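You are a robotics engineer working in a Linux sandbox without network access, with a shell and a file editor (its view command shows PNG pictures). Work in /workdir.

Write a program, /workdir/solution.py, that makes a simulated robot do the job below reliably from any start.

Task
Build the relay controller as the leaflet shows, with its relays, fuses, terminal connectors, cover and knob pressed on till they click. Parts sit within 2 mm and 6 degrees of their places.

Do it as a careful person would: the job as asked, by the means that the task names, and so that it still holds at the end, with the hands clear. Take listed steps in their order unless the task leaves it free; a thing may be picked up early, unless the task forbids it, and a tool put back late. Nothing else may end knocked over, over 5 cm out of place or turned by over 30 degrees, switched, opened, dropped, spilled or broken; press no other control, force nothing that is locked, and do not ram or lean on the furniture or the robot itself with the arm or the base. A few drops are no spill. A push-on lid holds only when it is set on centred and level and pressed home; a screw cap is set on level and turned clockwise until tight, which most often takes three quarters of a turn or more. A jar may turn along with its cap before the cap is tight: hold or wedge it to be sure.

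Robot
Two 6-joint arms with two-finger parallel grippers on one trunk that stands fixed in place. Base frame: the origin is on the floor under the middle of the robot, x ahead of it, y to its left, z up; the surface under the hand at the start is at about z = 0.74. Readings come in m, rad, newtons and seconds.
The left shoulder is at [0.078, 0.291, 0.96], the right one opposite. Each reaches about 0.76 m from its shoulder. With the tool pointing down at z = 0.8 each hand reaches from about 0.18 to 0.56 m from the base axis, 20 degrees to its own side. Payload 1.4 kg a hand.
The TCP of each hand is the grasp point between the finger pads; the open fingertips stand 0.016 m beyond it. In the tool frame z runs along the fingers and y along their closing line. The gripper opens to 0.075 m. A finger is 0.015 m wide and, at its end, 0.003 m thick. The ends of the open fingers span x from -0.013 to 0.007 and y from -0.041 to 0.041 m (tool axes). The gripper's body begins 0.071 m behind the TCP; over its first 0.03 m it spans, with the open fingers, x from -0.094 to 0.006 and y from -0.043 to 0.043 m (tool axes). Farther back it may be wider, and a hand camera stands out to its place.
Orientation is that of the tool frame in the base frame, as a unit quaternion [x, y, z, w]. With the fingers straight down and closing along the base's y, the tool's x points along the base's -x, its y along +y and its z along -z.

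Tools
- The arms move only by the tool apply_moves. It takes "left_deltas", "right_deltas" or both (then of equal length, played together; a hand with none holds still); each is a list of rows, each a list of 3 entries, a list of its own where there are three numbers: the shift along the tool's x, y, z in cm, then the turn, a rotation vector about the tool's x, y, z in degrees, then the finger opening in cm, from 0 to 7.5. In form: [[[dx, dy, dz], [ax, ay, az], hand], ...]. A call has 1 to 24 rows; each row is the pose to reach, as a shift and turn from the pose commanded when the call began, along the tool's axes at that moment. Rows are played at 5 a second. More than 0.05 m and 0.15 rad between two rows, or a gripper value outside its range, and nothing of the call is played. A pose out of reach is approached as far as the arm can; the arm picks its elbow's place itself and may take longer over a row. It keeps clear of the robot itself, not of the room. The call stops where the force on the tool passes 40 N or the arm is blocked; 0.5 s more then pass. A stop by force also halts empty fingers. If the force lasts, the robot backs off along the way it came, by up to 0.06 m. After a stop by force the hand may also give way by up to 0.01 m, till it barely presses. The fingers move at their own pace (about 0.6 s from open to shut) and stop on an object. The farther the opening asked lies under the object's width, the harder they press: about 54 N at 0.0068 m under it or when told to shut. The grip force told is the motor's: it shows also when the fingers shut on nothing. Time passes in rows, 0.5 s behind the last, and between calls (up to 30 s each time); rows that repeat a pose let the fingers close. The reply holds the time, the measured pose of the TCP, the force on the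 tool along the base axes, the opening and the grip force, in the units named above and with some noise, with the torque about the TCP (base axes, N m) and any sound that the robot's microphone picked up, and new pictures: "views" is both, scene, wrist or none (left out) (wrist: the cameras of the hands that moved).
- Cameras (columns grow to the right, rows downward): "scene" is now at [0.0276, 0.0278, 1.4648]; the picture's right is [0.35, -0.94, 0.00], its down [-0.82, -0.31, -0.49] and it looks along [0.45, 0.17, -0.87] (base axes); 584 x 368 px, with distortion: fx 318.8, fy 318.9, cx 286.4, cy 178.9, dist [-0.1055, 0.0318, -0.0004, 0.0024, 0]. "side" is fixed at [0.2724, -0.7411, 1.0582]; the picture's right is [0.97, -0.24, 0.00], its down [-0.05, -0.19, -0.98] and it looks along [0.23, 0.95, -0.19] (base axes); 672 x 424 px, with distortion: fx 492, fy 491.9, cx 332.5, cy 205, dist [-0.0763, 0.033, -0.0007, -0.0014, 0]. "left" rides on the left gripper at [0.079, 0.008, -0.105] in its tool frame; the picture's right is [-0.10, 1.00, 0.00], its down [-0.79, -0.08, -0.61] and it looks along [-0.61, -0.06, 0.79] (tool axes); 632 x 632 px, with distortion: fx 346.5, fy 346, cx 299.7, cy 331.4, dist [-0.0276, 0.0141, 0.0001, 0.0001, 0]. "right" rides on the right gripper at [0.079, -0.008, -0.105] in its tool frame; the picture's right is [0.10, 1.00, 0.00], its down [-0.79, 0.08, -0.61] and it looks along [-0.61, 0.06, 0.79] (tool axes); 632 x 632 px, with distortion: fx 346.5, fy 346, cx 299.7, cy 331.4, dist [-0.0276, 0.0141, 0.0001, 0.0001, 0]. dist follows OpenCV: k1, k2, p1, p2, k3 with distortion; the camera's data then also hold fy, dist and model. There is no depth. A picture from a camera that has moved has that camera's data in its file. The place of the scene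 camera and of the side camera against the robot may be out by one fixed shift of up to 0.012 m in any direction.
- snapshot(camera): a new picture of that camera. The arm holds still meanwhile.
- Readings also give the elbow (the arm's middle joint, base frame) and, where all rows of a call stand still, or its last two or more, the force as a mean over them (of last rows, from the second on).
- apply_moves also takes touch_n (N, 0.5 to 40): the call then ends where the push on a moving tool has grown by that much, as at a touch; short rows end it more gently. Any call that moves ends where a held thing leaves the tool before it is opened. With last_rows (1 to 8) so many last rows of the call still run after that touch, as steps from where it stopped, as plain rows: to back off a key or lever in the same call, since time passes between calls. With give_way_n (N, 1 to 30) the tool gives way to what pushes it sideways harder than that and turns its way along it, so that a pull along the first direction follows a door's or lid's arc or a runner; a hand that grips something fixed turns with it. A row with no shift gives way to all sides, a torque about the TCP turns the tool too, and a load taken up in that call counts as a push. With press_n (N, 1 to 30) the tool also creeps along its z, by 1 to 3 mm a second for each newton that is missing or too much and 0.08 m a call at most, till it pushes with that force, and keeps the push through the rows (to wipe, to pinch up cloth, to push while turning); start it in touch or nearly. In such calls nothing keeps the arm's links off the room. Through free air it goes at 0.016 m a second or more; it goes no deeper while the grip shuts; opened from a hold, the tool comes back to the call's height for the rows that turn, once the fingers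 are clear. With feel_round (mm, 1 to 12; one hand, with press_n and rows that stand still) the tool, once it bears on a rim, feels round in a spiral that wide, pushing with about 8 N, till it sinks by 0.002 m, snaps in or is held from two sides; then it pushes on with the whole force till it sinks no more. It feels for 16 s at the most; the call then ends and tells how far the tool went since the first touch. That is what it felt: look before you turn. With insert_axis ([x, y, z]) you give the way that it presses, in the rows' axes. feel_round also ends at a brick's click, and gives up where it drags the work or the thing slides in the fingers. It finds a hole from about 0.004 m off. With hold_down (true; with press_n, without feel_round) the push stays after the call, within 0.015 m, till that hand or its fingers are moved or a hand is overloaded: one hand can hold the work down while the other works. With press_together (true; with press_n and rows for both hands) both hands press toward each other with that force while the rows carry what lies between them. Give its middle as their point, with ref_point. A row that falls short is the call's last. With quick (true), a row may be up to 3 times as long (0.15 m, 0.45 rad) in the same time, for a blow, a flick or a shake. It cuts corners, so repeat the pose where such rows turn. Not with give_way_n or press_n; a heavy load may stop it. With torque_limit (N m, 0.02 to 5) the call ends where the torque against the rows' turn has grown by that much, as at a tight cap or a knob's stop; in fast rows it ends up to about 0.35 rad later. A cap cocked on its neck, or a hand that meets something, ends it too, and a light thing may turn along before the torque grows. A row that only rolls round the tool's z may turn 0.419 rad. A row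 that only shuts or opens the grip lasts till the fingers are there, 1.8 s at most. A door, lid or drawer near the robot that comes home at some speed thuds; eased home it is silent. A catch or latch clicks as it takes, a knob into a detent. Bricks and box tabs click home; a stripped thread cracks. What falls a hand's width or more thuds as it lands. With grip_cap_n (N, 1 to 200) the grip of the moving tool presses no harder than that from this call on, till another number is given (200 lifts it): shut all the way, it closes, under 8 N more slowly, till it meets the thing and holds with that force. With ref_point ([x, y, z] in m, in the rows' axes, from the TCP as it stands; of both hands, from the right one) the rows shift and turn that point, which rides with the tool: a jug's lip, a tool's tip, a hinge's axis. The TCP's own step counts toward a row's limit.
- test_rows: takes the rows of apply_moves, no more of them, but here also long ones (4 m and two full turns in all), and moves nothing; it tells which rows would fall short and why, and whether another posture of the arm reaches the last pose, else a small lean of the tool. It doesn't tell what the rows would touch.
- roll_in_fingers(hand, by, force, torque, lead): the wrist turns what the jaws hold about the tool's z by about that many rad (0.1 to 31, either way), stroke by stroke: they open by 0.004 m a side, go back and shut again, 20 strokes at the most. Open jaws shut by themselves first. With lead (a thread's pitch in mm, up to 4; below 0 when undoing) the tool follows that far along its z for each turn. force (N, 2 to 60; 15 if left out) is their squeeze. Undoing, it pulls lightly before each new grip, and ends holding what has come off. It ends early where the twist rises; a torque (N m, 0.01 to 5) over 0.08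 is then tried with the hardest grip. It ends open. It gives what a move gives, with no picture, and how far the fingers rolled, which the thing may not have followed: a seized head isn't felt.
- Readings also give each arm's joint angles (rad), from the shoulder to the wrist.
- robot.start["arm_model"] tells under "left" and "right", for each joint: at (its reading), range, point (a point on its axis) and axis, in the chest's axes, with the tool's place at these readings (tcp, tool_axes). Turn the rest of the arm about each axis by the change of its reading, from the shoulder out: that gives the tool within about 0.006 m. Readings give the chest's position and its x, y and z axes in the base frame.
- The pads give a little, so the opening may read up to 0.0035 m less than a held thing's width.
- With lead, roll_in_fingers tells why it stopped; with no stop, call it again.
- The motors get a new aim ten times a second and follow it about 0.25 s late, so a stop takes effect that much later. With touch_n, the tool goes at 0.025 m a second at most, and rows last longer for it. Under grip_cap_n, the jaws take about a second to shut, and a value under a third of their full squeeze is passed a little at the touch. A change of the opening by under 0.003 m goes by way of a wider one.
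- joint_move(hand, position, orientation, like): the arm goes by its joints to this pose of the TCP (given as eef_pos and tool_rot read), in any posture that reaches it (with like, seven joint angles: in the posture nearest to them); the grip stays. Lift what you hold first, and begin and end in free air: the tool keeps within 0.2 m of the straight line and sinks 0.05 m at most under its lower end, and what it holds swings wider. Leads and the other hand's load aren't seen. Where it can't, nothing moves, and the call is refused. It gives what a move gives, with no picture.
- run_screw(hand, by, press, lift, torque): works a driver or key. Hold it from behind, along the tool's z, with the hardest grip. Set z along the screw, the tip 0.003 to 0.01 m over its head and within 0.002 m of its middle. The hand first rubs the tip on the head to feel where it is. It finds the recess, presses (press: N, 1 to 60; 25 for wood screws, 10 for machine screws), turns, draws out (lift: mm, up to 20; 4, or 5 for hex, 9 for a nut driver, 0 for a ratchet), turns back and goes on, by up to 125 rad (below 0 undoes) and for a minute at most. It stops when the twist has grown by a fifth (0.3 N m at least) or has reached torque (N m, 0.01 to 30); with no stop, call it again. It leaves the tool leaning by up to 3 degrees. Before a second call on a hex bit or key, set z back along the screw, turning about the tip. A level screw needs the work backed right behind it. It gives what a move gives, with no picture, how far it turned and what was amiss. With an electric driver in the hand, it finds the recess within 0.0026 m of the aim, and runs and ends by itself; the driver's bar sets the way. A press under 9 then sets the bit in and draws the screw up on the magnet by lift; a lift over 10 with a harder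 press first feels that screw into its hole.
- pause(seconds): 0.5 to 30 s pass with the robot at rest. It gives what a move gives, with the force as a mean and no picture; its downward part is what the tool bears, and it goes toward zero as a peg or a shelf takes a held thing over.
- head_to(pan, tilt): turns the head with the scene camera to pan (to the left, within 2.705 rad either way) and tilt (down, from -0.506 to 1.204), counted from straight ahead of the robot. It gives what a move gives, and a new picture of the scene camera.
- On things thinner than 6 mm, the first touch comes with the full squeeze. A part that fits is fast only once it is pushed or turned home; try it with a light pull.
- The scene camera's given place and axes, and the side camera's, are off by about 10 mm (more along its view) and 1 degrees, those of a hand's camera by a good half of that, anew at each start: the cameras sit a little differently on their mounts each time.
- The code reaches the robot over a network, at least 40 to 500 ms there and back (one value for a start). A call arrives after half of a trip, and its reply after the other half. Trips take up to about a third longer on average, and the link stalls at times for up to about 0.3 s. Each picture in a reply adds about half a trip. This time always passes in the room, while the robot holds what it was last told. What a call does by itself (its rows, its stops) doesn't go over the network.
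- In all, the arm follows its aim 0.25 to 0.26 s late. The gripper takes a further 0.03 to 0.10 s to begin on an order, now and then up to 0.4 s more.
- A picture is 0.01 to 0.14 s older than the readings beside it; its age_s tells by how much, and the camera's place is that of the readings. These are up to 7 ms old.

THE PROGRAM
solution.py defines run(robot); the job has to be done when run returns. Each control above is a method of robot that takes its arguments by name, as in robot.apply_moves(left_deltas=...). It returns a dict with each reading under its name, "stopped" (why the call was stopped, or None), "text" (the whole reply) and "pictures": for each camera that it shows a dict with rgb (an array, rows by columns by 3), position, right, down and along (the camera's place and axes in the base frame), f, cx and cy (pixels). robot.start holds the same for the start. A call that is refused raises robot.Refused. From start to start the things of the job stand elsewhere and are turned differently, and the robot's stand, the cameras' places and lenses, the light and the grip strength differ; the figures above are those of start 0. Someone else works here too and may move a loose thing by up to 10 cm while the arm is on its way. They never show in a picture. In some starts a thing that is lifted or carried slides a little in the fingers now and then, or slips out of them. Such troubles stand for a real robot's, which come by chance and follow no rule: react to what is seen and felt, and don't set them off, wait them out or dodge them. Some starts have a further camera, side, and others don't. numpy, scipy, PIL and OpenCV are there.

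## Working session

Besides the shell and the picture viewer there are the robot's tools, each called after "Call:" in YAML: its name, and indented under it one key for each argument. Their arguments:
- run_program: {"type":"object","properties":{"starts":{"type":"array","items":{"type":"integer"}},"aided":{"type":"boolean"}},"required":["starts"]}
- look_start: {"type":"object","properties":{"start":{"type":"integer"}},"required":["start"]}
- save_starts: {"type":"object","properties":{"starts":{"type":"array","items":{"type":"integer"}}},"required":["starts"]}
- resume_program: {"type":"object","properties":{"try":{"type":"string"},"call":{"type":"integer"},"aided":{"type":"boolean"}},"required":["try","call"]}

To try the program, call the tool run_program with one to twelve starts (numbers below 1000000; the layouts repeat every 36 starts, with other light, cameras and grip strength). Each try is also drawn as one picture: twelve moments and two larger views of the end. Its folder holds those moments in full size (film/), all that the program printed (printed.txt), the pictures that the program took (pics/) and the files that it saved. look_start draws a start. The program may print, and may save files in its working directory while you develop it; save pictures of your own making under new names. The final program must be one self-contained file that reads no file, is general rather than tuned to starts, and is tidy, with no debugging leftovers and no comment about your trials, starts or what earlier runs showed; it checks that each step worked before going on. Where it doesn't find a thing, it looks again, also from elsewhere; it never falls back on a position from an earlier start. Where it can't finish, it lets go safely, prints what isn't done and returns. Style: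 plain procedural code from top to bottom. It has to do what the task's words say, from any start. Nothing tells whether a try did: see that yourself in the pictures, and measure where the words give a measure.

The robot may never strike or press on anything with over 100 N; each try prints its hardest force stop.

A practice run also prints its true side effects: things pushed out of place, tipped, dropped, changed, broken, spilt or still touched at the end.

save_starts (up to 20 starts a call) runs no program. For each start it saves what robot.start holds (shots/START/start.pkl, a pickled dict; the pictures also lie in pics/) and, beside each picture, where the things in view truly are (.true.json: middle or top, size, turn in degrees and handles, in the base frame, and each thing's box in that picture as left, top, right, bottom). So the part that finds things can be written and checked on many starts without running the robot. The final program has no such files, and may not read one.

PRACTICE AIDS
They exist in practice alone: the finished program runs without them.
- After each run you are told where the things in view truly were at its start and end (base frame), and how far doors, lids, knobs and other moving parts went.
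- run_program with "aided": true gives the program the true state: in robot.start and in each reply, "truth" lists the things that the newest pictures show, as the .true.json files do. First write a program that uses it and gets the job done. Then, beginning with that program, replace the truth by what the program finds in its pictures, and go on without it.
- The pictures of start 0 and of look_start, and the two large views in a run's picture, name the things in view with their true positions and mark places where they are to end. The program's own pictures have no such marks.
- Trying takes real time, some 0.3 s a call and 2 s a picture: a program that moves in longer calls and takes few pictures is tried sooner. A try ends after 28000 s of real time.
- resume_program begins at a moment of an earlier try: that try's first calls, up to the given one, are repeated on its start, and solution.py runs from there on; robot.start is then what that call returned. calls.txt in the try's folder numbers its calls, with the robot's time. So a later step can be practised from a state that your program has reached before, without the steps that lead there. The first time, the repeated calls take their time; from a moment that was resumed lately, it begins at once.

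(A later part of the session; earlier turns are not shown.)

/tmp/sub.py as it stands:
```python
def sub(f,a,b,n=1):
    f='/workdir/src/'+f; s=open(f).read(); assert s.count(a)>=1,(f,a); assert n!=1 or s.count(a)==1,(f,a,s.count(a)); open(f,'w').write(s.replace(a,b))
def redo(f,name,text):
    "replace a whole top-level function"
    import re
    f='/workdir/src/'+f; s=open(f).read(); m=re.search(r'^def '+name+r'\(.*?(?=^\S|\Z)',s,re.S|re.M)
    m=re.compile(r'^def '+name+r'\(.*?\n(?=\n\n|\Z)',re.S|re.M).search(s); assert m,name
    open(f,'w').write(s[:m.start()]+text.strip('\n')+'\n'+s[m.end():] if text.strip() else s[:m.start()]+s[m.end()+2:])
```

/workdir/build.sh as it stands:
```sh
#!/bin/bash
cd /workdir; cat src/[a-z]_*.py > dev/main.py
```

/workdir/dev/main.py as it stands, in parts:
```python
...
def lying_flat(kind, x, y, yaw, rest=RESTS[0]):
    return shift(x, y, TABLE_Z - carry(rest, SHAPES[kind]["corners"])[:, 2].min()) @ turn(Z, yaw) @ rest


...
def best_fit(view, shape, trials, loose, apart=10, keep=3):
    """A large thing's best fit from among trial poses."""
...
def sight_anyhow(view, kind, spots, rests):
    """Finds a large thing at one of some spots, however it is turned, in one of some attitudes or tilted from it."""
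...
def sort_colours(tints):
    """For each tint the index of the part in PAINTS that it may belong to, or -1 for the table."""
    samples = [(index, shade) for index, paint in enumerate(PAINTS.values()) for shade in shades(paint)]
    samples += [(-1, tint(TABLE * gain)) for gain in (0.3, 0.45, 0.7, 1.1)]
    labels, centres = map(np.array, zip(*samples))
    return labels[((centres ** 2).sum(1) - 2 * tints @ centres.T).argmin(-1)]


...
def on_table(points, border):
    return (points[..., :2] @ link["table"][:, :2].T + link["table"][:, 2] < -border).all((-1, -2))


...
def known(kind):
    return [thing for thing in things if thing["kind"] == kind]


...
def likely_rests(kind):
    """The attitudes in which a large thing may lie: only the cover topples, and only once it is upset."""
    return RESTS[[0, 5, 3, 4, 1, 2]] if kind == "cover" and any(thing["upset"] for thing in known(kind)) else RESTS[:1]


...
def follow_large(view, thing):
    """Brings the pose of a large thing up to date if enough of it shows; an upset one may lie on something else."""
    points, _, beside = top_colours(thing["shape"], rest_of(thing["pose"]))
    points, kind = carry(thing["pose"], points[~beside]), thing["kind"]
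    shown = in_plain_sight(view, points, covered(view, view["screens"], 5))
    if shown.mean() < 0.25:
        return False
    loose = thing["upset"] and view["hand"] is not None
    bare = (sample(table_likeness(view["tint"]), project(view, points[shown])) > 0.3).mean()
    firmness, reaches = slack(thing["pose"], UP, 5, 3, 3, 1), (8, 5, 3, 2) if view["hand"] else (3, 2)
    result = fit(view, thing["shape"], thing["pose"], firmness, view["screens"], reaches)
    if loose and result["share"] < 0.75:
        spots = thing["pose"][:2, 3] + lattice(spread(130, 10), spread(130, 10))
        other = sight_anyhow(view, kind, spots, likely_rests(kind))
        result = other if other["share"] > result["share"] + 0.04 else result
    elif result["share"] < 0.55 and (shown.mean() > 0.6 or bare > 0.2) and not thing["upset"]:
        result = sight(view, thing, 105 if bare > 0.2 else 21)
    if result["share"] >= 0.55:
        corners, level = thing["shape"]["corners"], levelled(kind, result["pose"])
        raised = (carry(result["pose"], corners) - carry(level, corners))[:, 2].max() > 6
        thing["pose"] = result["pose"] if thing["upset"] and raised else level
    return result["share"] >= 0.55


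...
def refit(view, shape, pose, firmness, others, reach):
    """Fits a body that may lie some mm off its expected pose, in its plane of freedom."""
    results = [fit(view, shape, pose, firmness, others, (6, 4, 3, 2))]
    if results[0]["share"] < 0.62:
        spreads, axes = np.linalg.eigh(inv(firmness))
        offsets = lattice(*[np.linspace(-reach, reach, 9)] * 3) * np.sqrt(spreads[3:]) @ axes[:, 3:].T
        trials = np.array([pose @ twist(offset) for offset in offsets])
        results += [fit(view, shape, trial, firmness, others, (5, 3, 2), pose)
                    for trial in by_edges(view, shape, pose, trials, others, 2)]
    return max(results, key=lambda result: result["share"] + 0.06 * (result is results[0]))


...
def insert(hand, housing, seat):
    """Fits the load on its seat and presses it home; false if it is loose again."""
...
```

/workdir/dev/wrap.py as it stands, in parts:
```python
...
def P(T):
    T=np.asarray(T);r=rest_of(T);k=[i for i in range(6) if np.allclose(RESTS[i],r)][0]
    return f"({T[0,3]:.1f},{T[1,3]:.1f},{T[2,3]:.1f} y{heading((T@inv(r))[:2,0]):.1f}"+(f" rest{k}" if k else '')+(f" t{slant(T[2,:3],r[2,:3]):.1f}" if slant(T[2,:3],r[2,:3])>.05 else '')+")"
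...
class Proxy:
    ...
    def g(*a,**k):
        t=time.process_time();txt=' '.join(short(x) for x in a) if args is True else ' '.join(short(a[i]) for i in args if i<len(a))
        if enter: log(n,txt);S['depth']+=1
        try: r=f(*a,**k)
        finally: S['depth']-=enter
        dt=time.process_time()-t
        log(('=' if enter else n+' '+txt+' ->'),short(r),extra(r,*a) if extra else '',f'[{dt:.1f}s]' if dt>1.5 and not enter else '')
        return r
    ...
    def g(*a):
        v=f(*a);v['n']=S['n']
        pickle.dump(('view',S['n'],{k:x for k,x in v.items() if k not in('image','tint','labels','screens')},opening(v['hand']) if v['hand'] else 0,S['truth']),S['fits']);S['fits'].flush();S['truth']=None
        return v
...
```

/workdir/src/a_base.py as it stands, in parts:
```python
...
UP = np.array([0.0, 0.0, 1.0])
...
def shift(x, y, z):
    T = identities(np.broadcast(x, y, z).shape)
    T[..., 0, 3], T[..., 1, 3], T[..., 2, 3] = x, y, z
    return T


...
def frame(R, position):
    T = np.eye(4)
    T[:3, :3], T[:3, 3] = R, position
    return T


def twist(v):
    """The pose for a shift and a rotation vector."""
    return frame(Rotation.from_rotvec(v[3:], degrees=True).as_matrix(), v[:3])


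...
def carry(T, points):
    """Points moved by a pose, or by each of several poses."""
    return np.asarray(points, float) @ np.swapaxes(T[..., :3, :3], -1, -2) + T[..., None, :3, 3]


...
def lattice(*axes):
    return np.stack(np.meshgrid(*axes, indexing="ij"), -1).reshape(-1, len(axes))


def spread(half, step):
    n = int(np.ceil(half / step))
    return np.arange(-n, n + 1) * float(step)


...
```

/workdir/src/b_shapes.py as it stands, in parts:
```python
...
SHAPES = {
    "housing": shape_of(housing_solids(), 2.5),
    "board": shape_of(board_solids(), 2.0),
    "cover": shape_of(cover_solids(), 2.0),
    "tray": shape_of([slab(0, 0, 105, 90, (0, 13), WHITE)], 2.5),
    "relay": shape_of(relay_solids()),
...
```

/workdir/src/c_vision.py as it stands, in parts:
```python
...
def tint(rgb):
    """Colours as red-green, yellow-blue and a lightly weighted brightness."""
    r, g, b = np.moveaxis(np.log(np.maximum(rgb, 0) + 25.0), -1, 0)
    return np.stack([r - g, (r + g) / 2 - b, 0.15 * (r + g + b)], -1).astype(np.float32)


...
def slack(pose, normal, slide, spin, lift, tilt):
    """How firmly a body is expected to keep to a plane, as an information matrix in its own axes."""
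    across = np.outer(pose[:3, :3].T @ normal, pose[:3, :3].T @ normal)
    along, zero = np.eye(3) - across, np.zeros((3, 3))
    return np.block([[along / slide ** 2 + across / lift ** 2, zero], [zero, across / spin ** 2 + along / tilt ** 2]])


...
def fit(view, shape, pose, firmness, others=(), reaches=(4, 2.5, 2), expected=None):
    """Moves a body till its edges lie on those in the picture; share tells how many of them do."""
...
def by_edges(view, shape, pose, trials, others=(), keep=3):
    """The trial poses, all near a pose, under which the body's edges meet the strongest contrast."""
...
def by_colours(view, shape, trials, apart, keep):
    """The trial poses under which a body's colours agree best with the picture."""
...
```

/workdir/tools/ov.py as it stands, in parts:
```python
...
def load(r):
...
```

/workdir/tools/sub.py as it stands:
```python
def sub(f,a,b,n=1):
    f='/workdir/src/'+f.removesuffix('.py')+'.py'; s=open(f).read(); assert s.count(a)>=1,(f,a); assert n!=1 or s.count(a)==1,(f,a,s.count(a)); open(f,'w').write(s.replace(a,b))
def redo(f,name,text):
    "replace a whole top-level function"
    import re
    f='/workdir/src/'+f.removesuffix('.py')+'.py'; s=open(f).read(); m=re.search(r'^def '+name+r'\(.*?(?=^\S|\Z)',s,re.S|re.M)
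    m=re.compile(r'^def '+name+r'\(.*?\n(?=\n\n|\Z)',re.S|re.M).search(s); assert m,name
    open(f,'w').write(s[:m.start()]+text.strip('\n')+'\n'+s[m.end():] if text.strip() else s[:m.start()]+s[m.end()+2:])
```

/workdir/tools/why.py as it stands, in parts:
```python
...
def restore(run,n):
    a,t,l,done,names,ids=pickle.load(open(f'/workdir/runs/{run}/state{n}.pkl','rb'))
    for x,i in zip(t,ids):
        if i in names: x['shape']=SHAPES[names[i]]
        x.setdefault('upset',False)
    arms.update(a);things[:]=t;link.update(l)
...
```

```bash
cd /workdir && export OMP_NUM_THREADS=1 && cat > tools/dropeval.py <<'EOF'
import sys,pickle,time; sys.path[:0]=['/workdir/dev','/workdir/tools']
from why import *
import wrap
def cases(part=None):
    D=pickle.load(open('/tmp/dropset.pkl','rb'))
    for i,d in enumerate(D):
        if part and i%2!=part-1: continue
        if not d['truth']: continue
        restore(d['run'],d['cp']);v=d['view'];v['image']=v['image'].astype(np.float32);v['tint']=tint(v['image']);v['labels']=sort_colours(v['tint'])
        t=known(d['kind'])[0];g=d['guess'];c=np.array(d['truth']['centre'])*1000
        if norm(g[:2]-c[:2])>170: continue
        t.update(pose=lying_flat(d['kind'],g[0],g[1],g[3]),upset=True)
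        yield d,v,t,c
def judge(d,t,pose,share,c):
    mid=carry(pose,[(t['shape']['low']+t['shape']['high'])/2])[0];ok=norm(mid-c)<26
    return ('ok' if share>=.55 else 'weak') if ok else ('FALSE' if share>=.55 else 'miss')
def evaluate(fn,part=None,quiet=True):
    n={};t0=time.process_time()
    for d,v,t,c in cases(part):
        r=fn(v,t);j=judge(d,t,r['pose'],r['share'],c);n[j]=n.get(j,0)+1
        if j!='ok' or not quiet: print(d['run'][-3:],d['n'],d['kind'][:3],j,f"{r['share']:.2f}",wrap.P(r['pose']),c,d['truth'].get('tilt'))
    print(n,round(time.process_time()-t0))
if __name__=='__main__':
    evaluate(lambda v,t:sight_anyhow(v,t['kind'],t['pose'][:2,3]+lattice(spread(130,10),spread(130,10)),likely_rests(t['kind'])),int(sys.argv[1]))
EOF
python tools/dropeval.py 1 > /tmp/o1 & python tools/dropeval.py 2 > /tmp/o2; wait; sort /tmp/o1 /tmp/o2 | cut -c1-120
```

```text
400 235 cov weak 0.53 (346.6,444.0,751.8 y-71.0 t25.6) [332. 443. 768.] 26
408 108 boa weak 0.25 (385.1,164.3,757.3 y-112.9 t5.4) [376. 165. 782.] 10
410 229 cov miss 0.22 (225.4,559.2,775.3 y-41.4 rest5 t1.2) [263. 521. 758.] 180
413 279 cov miss 0.42 (622.7,512.0,789.9 y109.7 rest1 t15.7) [353. 442. 758.] 180
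413 281 cov miss 0.14 (555.3,788.3,690.7 y20.5 rest4 t16.8) [353. 442. 758.] 180
413 286 cov miss 0.22 (586.0,311.0,834.9 y-116.7 rest1 t35.6) [353. 442. 758.] 180
413 288 cov miss 0.29 (269.9,319.0,822.6 y1.6 rest2 t14.8) [353. 442. 758.] 180
414 232 cov miss 0.21 (358.0,326.5,716.1 y13.9 t23.5) [362. 310. 789.] 145
414 234 cov miss 0.31 (343.8,294.5,826.9 y27.5 rest4 t25.9) [362. 310. 789.] 145
414 239 cov miss 0.31 (336.7,300.2,795.5 y-177.3 rest3 t30.6) [362. 310. 789.] 145
414 241 cov miss 0.36 (209.8,452.2,708.0 y-88.5 rest3 t4.8) [362. 310. 789.] 145
417 110 hou weak 0.51 (493.7,59.5,761.0 y45.8 t11.1) [485.  65. 770.] 11
417 116 hou weak 0.50 (502.9,59.3,751.2 y44.5 t12.1) [485.  65. 770.] 11
417 336 cov weak 0.41 (494.4,290.3,775.8 y90.0 rest5 t17.1) [471. 294. 758.] 180
418 252 cov weak 0.44 (330.1,335.4,749.2 y-111.1 t6.2) [329. 338. 758.] 180
419 57 hou weak 0.31 (461.0,330.1,744.0 y1.0 t16.2) [449. 337. 764.] 7
419 59 hou weak 0.52 (466.9,333.2,751.9 y-0.3 t7.6) [449. 337. 764.] 7
419 63 hou weak 0.31 (458.6,329.3,744.3 y0.4 t18.9) [449. 337. 764.] 7
419 65 hou weak 0.38 (457.4,334.5,744.5 y-1.4 t11.9) [449. 337. 764.] 7
421 305 cov miss 0.41 (545.5,858.1,693.2 y8.2 t44.8) [269. 539. 758.] 180
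421 307 cov weak 0.25 (263.1,548.4,743.9 y-68.6 t3.3) [269. 539. 758.] 180
421 311 cov miss 0.24 (94.5,427.0,871.6 y-16.3 rest5 t53.1) [269. 539. 758.] 180
421 313 cov miss 0.39 (189.8,459.7,743.2 y-87.9 rest4 t14.6) [269. 539. 758.] 180
{'ok': 31, 'miss': 5, 'weak': 7} 133
{'weak': 4, 'ok': 32, 'miss': 7} 116
```

```bash
cd /workdir && export OMP_NUM_THREADS=1 && cat > /tmp/t2.py <<'EOF'
import sys; sys.path[:0]=['/workdir/dev','/workdir/tools']
from dropeval import *
def home_in(view, shape, pose, others):
    centre=shift(*(shape['low']+shape['high'])/2)
    offsets=np.random.default_rng(0).normal(size=(1500,6))*(6,6,7,6,4,3)
    for scale in (1,1,0.6,0.4,0.25):
        trials=pose@centre@np.array([twist(o*scale) for o in offsets])@inv(centre) if scale not in C else pose@C[scale]
        pose=by_edges(view,shape,pose,np.r_[trials,[pose]],others,1)[0]
    return fit(view,shape,pose,slack(pose,UP,30,15,15,8),others,(5,3,2.5,2))
C={}
def search(v,t):
    kind=t['kind'];shape=t['shape']
    spots=t['pose'][:2,3]+lattice(spread(130,10),spread(130,10));spots=spots[on_table(spots[:,None],0)]
    yaws=np.arange(0,180 if kind=='housing' else 360,12);res=[]
    for rest in likely_rests(kind):
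        trials=lying_flat(kind,spots[:,:1],spots[:,1:2],yaws,rest).reshape(-1,4,4)
        r=best_fit(v,shape,trials,True,15,5);res.append(r)
        if r['share']>.7: return r
        if MODE>0:
            for p in [r['pose']]+list(by_colours(v,shape,trials,15,2 if MODE>1 else 0))[:2*(MODE>1)]:
                res.append(home_in(v,shape,p,v['screens']))
                if res[-1]['share']>.7: return res[-1]
    return max(res,key=lambda r:r['share'])
MODE=int(sys.argv[2])
evaluate(search,int(sys.argv[1]))
EOF
grep -n "^def twist" -A8 src/a_base.py; python /tmp/t2.py 1 2 > /tmp/o1 & python /tmp/t2.py 2 2 > /tmp/o2; wait; sort /tmp/o1 /tmp/o2 | cut -c1-120
```

```text
51:def twist(v):
52-    """The pose for a shift and a rotation vector."""
53-    return frame(Rotation.from_rotvec(v[3:], degrees=True).as_matrix(), v[:3])
54-
55-
56-def untwist(T):
57-    return np.r_[T[:3, 3], Rotation.from_matrix(T[:3, :3]).as_rotvec(degrees=True)]
58-
59-
400 235 cov weak 0.53 (346.6,444.0,751.8 y-71.0 t25.6) [332. 443. 768.] 26
408 108 boa weak 0.25 (385.1,164.3,757.3 y-112.9 t5.4) [376. 165. 782.] 10
410 229 cov miss 0.27 (454.9,716.0,845.5 y-169.1 rest1 t32.8) [263. 521. 758.] 180
413 279 cov miss 0.42 (622.7,512.0,789.9 y109.7 rest1 t15.7) [353. 442. 758.] 180
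413 281 cov miss 0.30 (520.3,803.0,755.0 y16.7 rest1 t42.1) [353. 442. 758.] 180
414 232 cov miss 0.46 (343.6,325.0,783.7 y16.7 rest5 t13.6) [362. 310. 789.] 145
414 234 cov miss 0.38 (351.5,316.1,783.0 y22.7 rest4 t21.4) [362. 310. 789.] 145
414 239 cov FALSE 0.57 (345.2,323.6,785.9 y16.4 rest5 t14.2) [362. 310. 789.] 145
414 241 cov miss 0.39 (218.0,376.2,775.4 y91.3 rest4 t5.2) [362. 310. 789.] 145
417 110 hou weak 0.51 (493.7,59.5,761.0 y45.8 t11.1) [485.  65. 770.] 11
417 116 hou weak 0.53 (497.0,59.0,757.5 y45.1 t11.5) [485.  65. 770.] 11
421 305 cov miss 0.41 (545.5,858.1,693.2 y8.2 t44.8) [269. 539. 758.] 180
421 307 cov miss 0.47 (479.9,872.0,775.2 y118.3 rest3 t44.5) [269. 539. 758.] 180
{'ok': 37, 'miss': 4, 'weak': 2} 180
{'weak': 2, 'ok': 36, 'miss': 4, 'FALSE': 1} 188
```

```bash
cd /workdir && export OMP_NUM_THREADS=1 && python - <<'EOF'
import sys; sys.path.insert(0,'/workdir/tools')
from sub import *
sub('a_base','frame(Rotation.from_rotvec(v[3:], degrees=True).as_matrix(), v[:3])','frame(Rotation.from_rotvec(v[..., 3:], degrees=True).as_matrix(), v[..., :3])')
sub('k_hands','trials = np.array([pose @ twist(offset) for offset in offsets])','trials = pose @ twist(offsets)')
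redo('e_calib','sight_anyhow','''
def home_in(view, shape, pose):
    """Fits a large thing whose pose may be out by some mm and degrees in all six ways."""
    offsets = np.r_[np.zeros((1, 6)), np.random.default_rng(0).normal(size=(1500, 6)) * (6, 6, 7, 6, 4, 3)]
    centre = shift(*(shape["low"] + shape["high"]) / 2)
    for scale in (1, 1, 0.6, 0.4, 0.25):
        pose = by_edges(view, shape, pose, pose @ centre @ twist(scale * offsets) @ inv(centre), view["screens"], 1)[0]
    return fit(view, shape, pose, slack(pose, UP, 30, 15, 15, 8), view["screens"], (5, 3, 2.5, 2))


def sight_anyhow(view, kind, spots, rests):
    """Finds a large thing at one of some spots, however it is turned, in one of some attitudes or tilted from it."""
    results, yaws = [], np.arange(0, 180 if kind in ("tray", "housing") else 360, 12)
    shape, breadth = known(kind)[0]["shape"] if known(kind) else SHAPES[kind], (15, 5) if view["hand"] else (25, 12)
    for rest in rests:
        trials = lying_flat(kind, spots[:, :1], spots[:, 1:2], yaws, rest).reshape(-1, 4, 4)
        results.append(best_fit(view, shape, trials, True, *breadth))
        if view["hand"] and results[-1]["share"] <= 0.7:
            starts = [results[-1]["pose"], *by_colours(view, shape, trials, 15, 2)]
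            results += [home_in(view, shape, start) for start in starts]
        if any(result["share"] > 0.7 for result in results):
            break
    return max(results, key=lambda result: result["share"])
''')
sub('j_world','''    if loose and result["share"] < 0.75:
        spots = thing["pose"][:2, 3] + lattice(spread(130, 10), spread(130, 10))
        other = sight_anyhow(view, kind, spots, likely_rests(kind))
''','''    spots = thing["pose"][:2, 3] + lattice(spread(130, 10), spread(130, 10))
    if loose and result["share"] < 0.75 and on_table(spots[:, None], 0).any():
        other = sight_anyhow(view, kind, spots[on_table(spots[:, None], 0)], likely_rests(kind))
''')
EOF
python tools/wrapfmt.py src/*.py; ./build.sh; grep -n "^def frame" -A8 src/a_base.py; grep -n "inspect <cover\|take <cover\|refit\|best_fit view.* cover\|plan <cover\|set_down" runs/053_start423/log.txt | tail -22 | cut -c1-190 | head -14;  grep -n "inspect <cover\|take <cover\|refit\|best_fit view.* cover\|plan <cover\|set_down\|fit view.*cover" runs/053_start417/log.txt | grep -A14 "^[0-9]*: 334" | cut -c1-190 | head -16
```

```text
45:def frame(R, position):
46-    T = np.eye(4)
47-    T[:3, :3], T[:3, 3] = R, position
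48-    return T
49-
50-
51-def twist(v):
52-    """The pose for a shift and a rotation vector."""
53-    return frame(Rotation.from_rotvec(v[..., 3:], degrees=True).as_matrix(), v[..., :3])
368: 261  689.1         best_fit view261 cover share 0.21 (143.9,418.5,727.3 y-96.8 rest4 t19.1) 
369: 261  689.1         best_fit view261 cover share 0.12 (275.3,561.3,807.4 y9.7 rest1 t21.0) 
370: 261  689.1         best_fit view261 cover share 0.08 (318.8,184.7,819.8 y42.6 rest2 t16.3) 
373: 261  689.1     inspect <cover (259.4,269.3,774.7 y114.1 rest5 t20.6)> 2
377: 263  701.9         best_fit view263 cover share 0.23 (267.2,80.3,808.3 y-67.0 t36.2) 
378: 263  701.9         best_fit view263 cover share 0.30 (254.9,96.2,847.0 y119.6 rest5 t28.5) 
379: 263  701.9         best_fit view263 cover share 0.19 (142.3,469.7,719.0 y84.0 rest3 t17.4) 
380: 263  701.9         best_fit view263 cover share 0.21 (144.2,411.9,733.1 y-94.8 rest4 t16.0) 
381: 263  701.9         best_fit view263 cover share 0.08 (340.8,143.6,817.5 y156.5 rest1 t21.4) 
382: 263  701.9         best_fit view263 cover share 0.06 (310.7,147.2,816.8 y168.6 rest2 t16.3) 
389: 266  723.2       best_fit view266 cover share 0.45 (253.7,270.5,745.0 y121.0 t41.2) 
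390: 266  723.2       best_fit view266 cover share 0.68 (277.2,275.2,774.8 y122.3 rest5 t40.8) 
391: 266  723.2       best_fit view266 cover share 0.39 (280.8,284.7,763.0 y-56.3 rest3 t19.1) 
392: 266  723.2       best_fit view266 cover share 0.38 (254.3,269.4,748.5 y-58.0 rest4 t16.6) 
390: 334  679.0     inspect <cover (418.6,318.8,740.0 y-50.0)> 0
392: 336  682.3         fit view336 cover share 0.08 (418.3,319.9,737.9 y-49.5 t0.7) [-1.   0.5 -2.2 -0.   0.7  0.5]
393: 336  682.3         best_fit view336 cover share 0.12 (409.6,305.3,756.6 y0.5 t2.3) 
394: 336  682.3         best_fit view336 cover share 0.80 (488.0,292.2,774.5 y-93.3 rest5 t1.8) 
397: 336  682.3     inspect <cover (488.0,292.2,776.5 y-93.3 rest5)> 1
399: 338  688.0         fit view338 cover share 0.71 (487.6,291.2,774.6 y-93.3 rest5 t1.0) [ 1.   0.3  1.9 -1.   0.1  0.1]
400: 338  688.0         best_fit view338 cover share 0.28 (427.7,235.1,739.5 y-2.2 t4.7) 
401: 338  688.0         best_fit view338 cover share 0.71 (487.6,291.2,774.6 y-93.3 rest5 t1.0) 
405: 338  688.0   plan <cover (487.6,291.2,776.5 y-93.3 rest5)> -> [left w54 grip[166.3  -0.  -68.9]@[-40.4   0.   -2.7] ->(376.1,133.8,825.0 y-120.0 rest1) cost 0 goal None margins [10 10]]
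406: 338  688.0   take <cover (487.6,291.2,776.5 y-93.3 rest5)>
407: 342  702.2       refit view342 cover share 0.42 (485.2,289.5,777.6 y-93.2 rest5 t1.0) [ 1.9  2.3 -1.  -0.7  0.8 -0.2]
409: 346  709.6   set_down left (376.1,133.8,825.0 y-120.0 rest1) 10
410: 350  719.3       refit view350 cover share 0.41 (373.1,131.7,852.1 y-120.5 rest1 t1.6) [-3.6  0.   0.3 -0.3 -0.3 -0.2]
414: 357  731.6     inspect <cover (376.1,133.8,825.0 y-120.0 rest1)> 0
418: 360  737.7         fit view360 cover share 0.00 (376.6,133.5,825.2 y-119.9 rest1) [-0.2  0.5  0.  -0.1 -0.  -0. ]
```

```bash
cd /workdir && export OMP_NUM_THREADS=1 && python - <<'EOF'
import sys; sys.path.insert(0,'/workdir/tools')
from sub import *
redo('a_base','frame','''
def frame(R, position):
    T = np.tile(np.eye(4), (*np.shape(R)[:-2], 1, 1))
    T[..., :3, :3], T[..., :3, 3] = R, position
    return T
''')
EOF
./build.sh; awk '$1>=346 && $1<=360' runs/053_start417/moves.txt | cut -c1-130; awk '$1>=284 && $1<=312' runs/053_start418/log.txt | grep "inspect\|take\|refit\|set_down\|= " | cut -c1-150; python tools/ov.py 053_start417 342:f 350:f 360:f
```

```text
346 709.6 left rows 4 F[1.  1.3 1.2] gap 53.3 pos [472.7 330.  782.7] 
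347 715.0 left rows 24 F[ 1.1  1.  -0.4] gap 53.3 pos [317.4 183.  953.2] 
348 716.7 left rows 5 F[ 0.5  0.2 -0.9] gap 53.3 pos [312.5 169.4 950.1] 
349 719.3 left rows 10 F[-1.7 -0.2  0.2] gap 53.3 pos [365.9 137.  894.4] 
351 722.3 left rows 10 F[-0.4 -0.3 -0.4] gap 53.3 pos [368.4 137.4 876.3] 
352 724.1 left rows 6 F[ 0.6 -0.1 -0.2] gap 53.3 pos [369.2 139.5 869.8] 
353 725.5 left rows 4 F[0.4 0.1 1.2] gap 53.3 pos [369.2 139.3 868.9] 
354 727.0 left rows 4 F[ 0.  -0.8  0.8] gap 53.3 pos [369.2 139.1 868.8] 
355 728.4 left rows 4 F[ 0.5 -0.1  1.9] gap 53.3 pos [368.9 138.8 868.5] 
356 730.0 left rows 4 F[0.8 0.8 0. ] gap 67.1 pos [368.3 138.8 865.9] 
357 731.6 left rows 5 F[ 0.5  0.2 -0.7] gap 67.1 pos [366.3 138.8 890.5] 
358 733.5 left rows 6 F[1.4 0.4 0.2] gap 67.1 pos [300.9 171.4 955.6] 
359 737.7 left rows 18 F[0.6 0.3 0.7] gap 75.3 pos [ 297.3  170.  1000.7] {'heard': 'thud, thud'}
 286  541.2       refit view286 cover share 0.65 (319.9,299.7,852.6 y89.6 rest1 t2.0) [ 0.5  0.2 -2.4  0.   1.7 -0.1]
 293  553.0   = True  
 293  553.0     inspect <cover (319.0,303.8,825.0 y90.0 rest1)> 0
 296  558.7     = True  
 296  558.7   = <cover (323.6,345.6,825.0 y89.7 rest2)>  
 296  558.7   take <cover (323.6,345.6,825.0 y89.7 rest2)>
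 300  577.7       refit view300 cover share 0.24 (322.4,347.0,825.5 y89.6 rest2 t1.1) [ 0.5  1.3 -1.4 -0.1 -1.  -0.2]
 302  579.1       refit view302 cover share 0.25 (323.8,347.9,825.7 y89.4 rest2 t1.4) [ 0.7 -0.2 -2.3 -0.3 -1.   1. ]
 302  579.1   = False  
 302  579.1     inspect <cover (323.6,345.6,825.0 y89.7 rest2)> 1
 305  585.2     = True  
 305  585.2   = <cover (324.7,309.3,825.0 y90.5 rest1)>  
 305  585.2   take <cover (324.7,309.3,825.0 y90.5 rest1)>
 309  602.8       refit view309 cover share 0.56 (323.5,309.1,825.7 y90.0 rest1 t0.3) [-0.7  1.2 -0.1  0.5 -0.   0.3]
```

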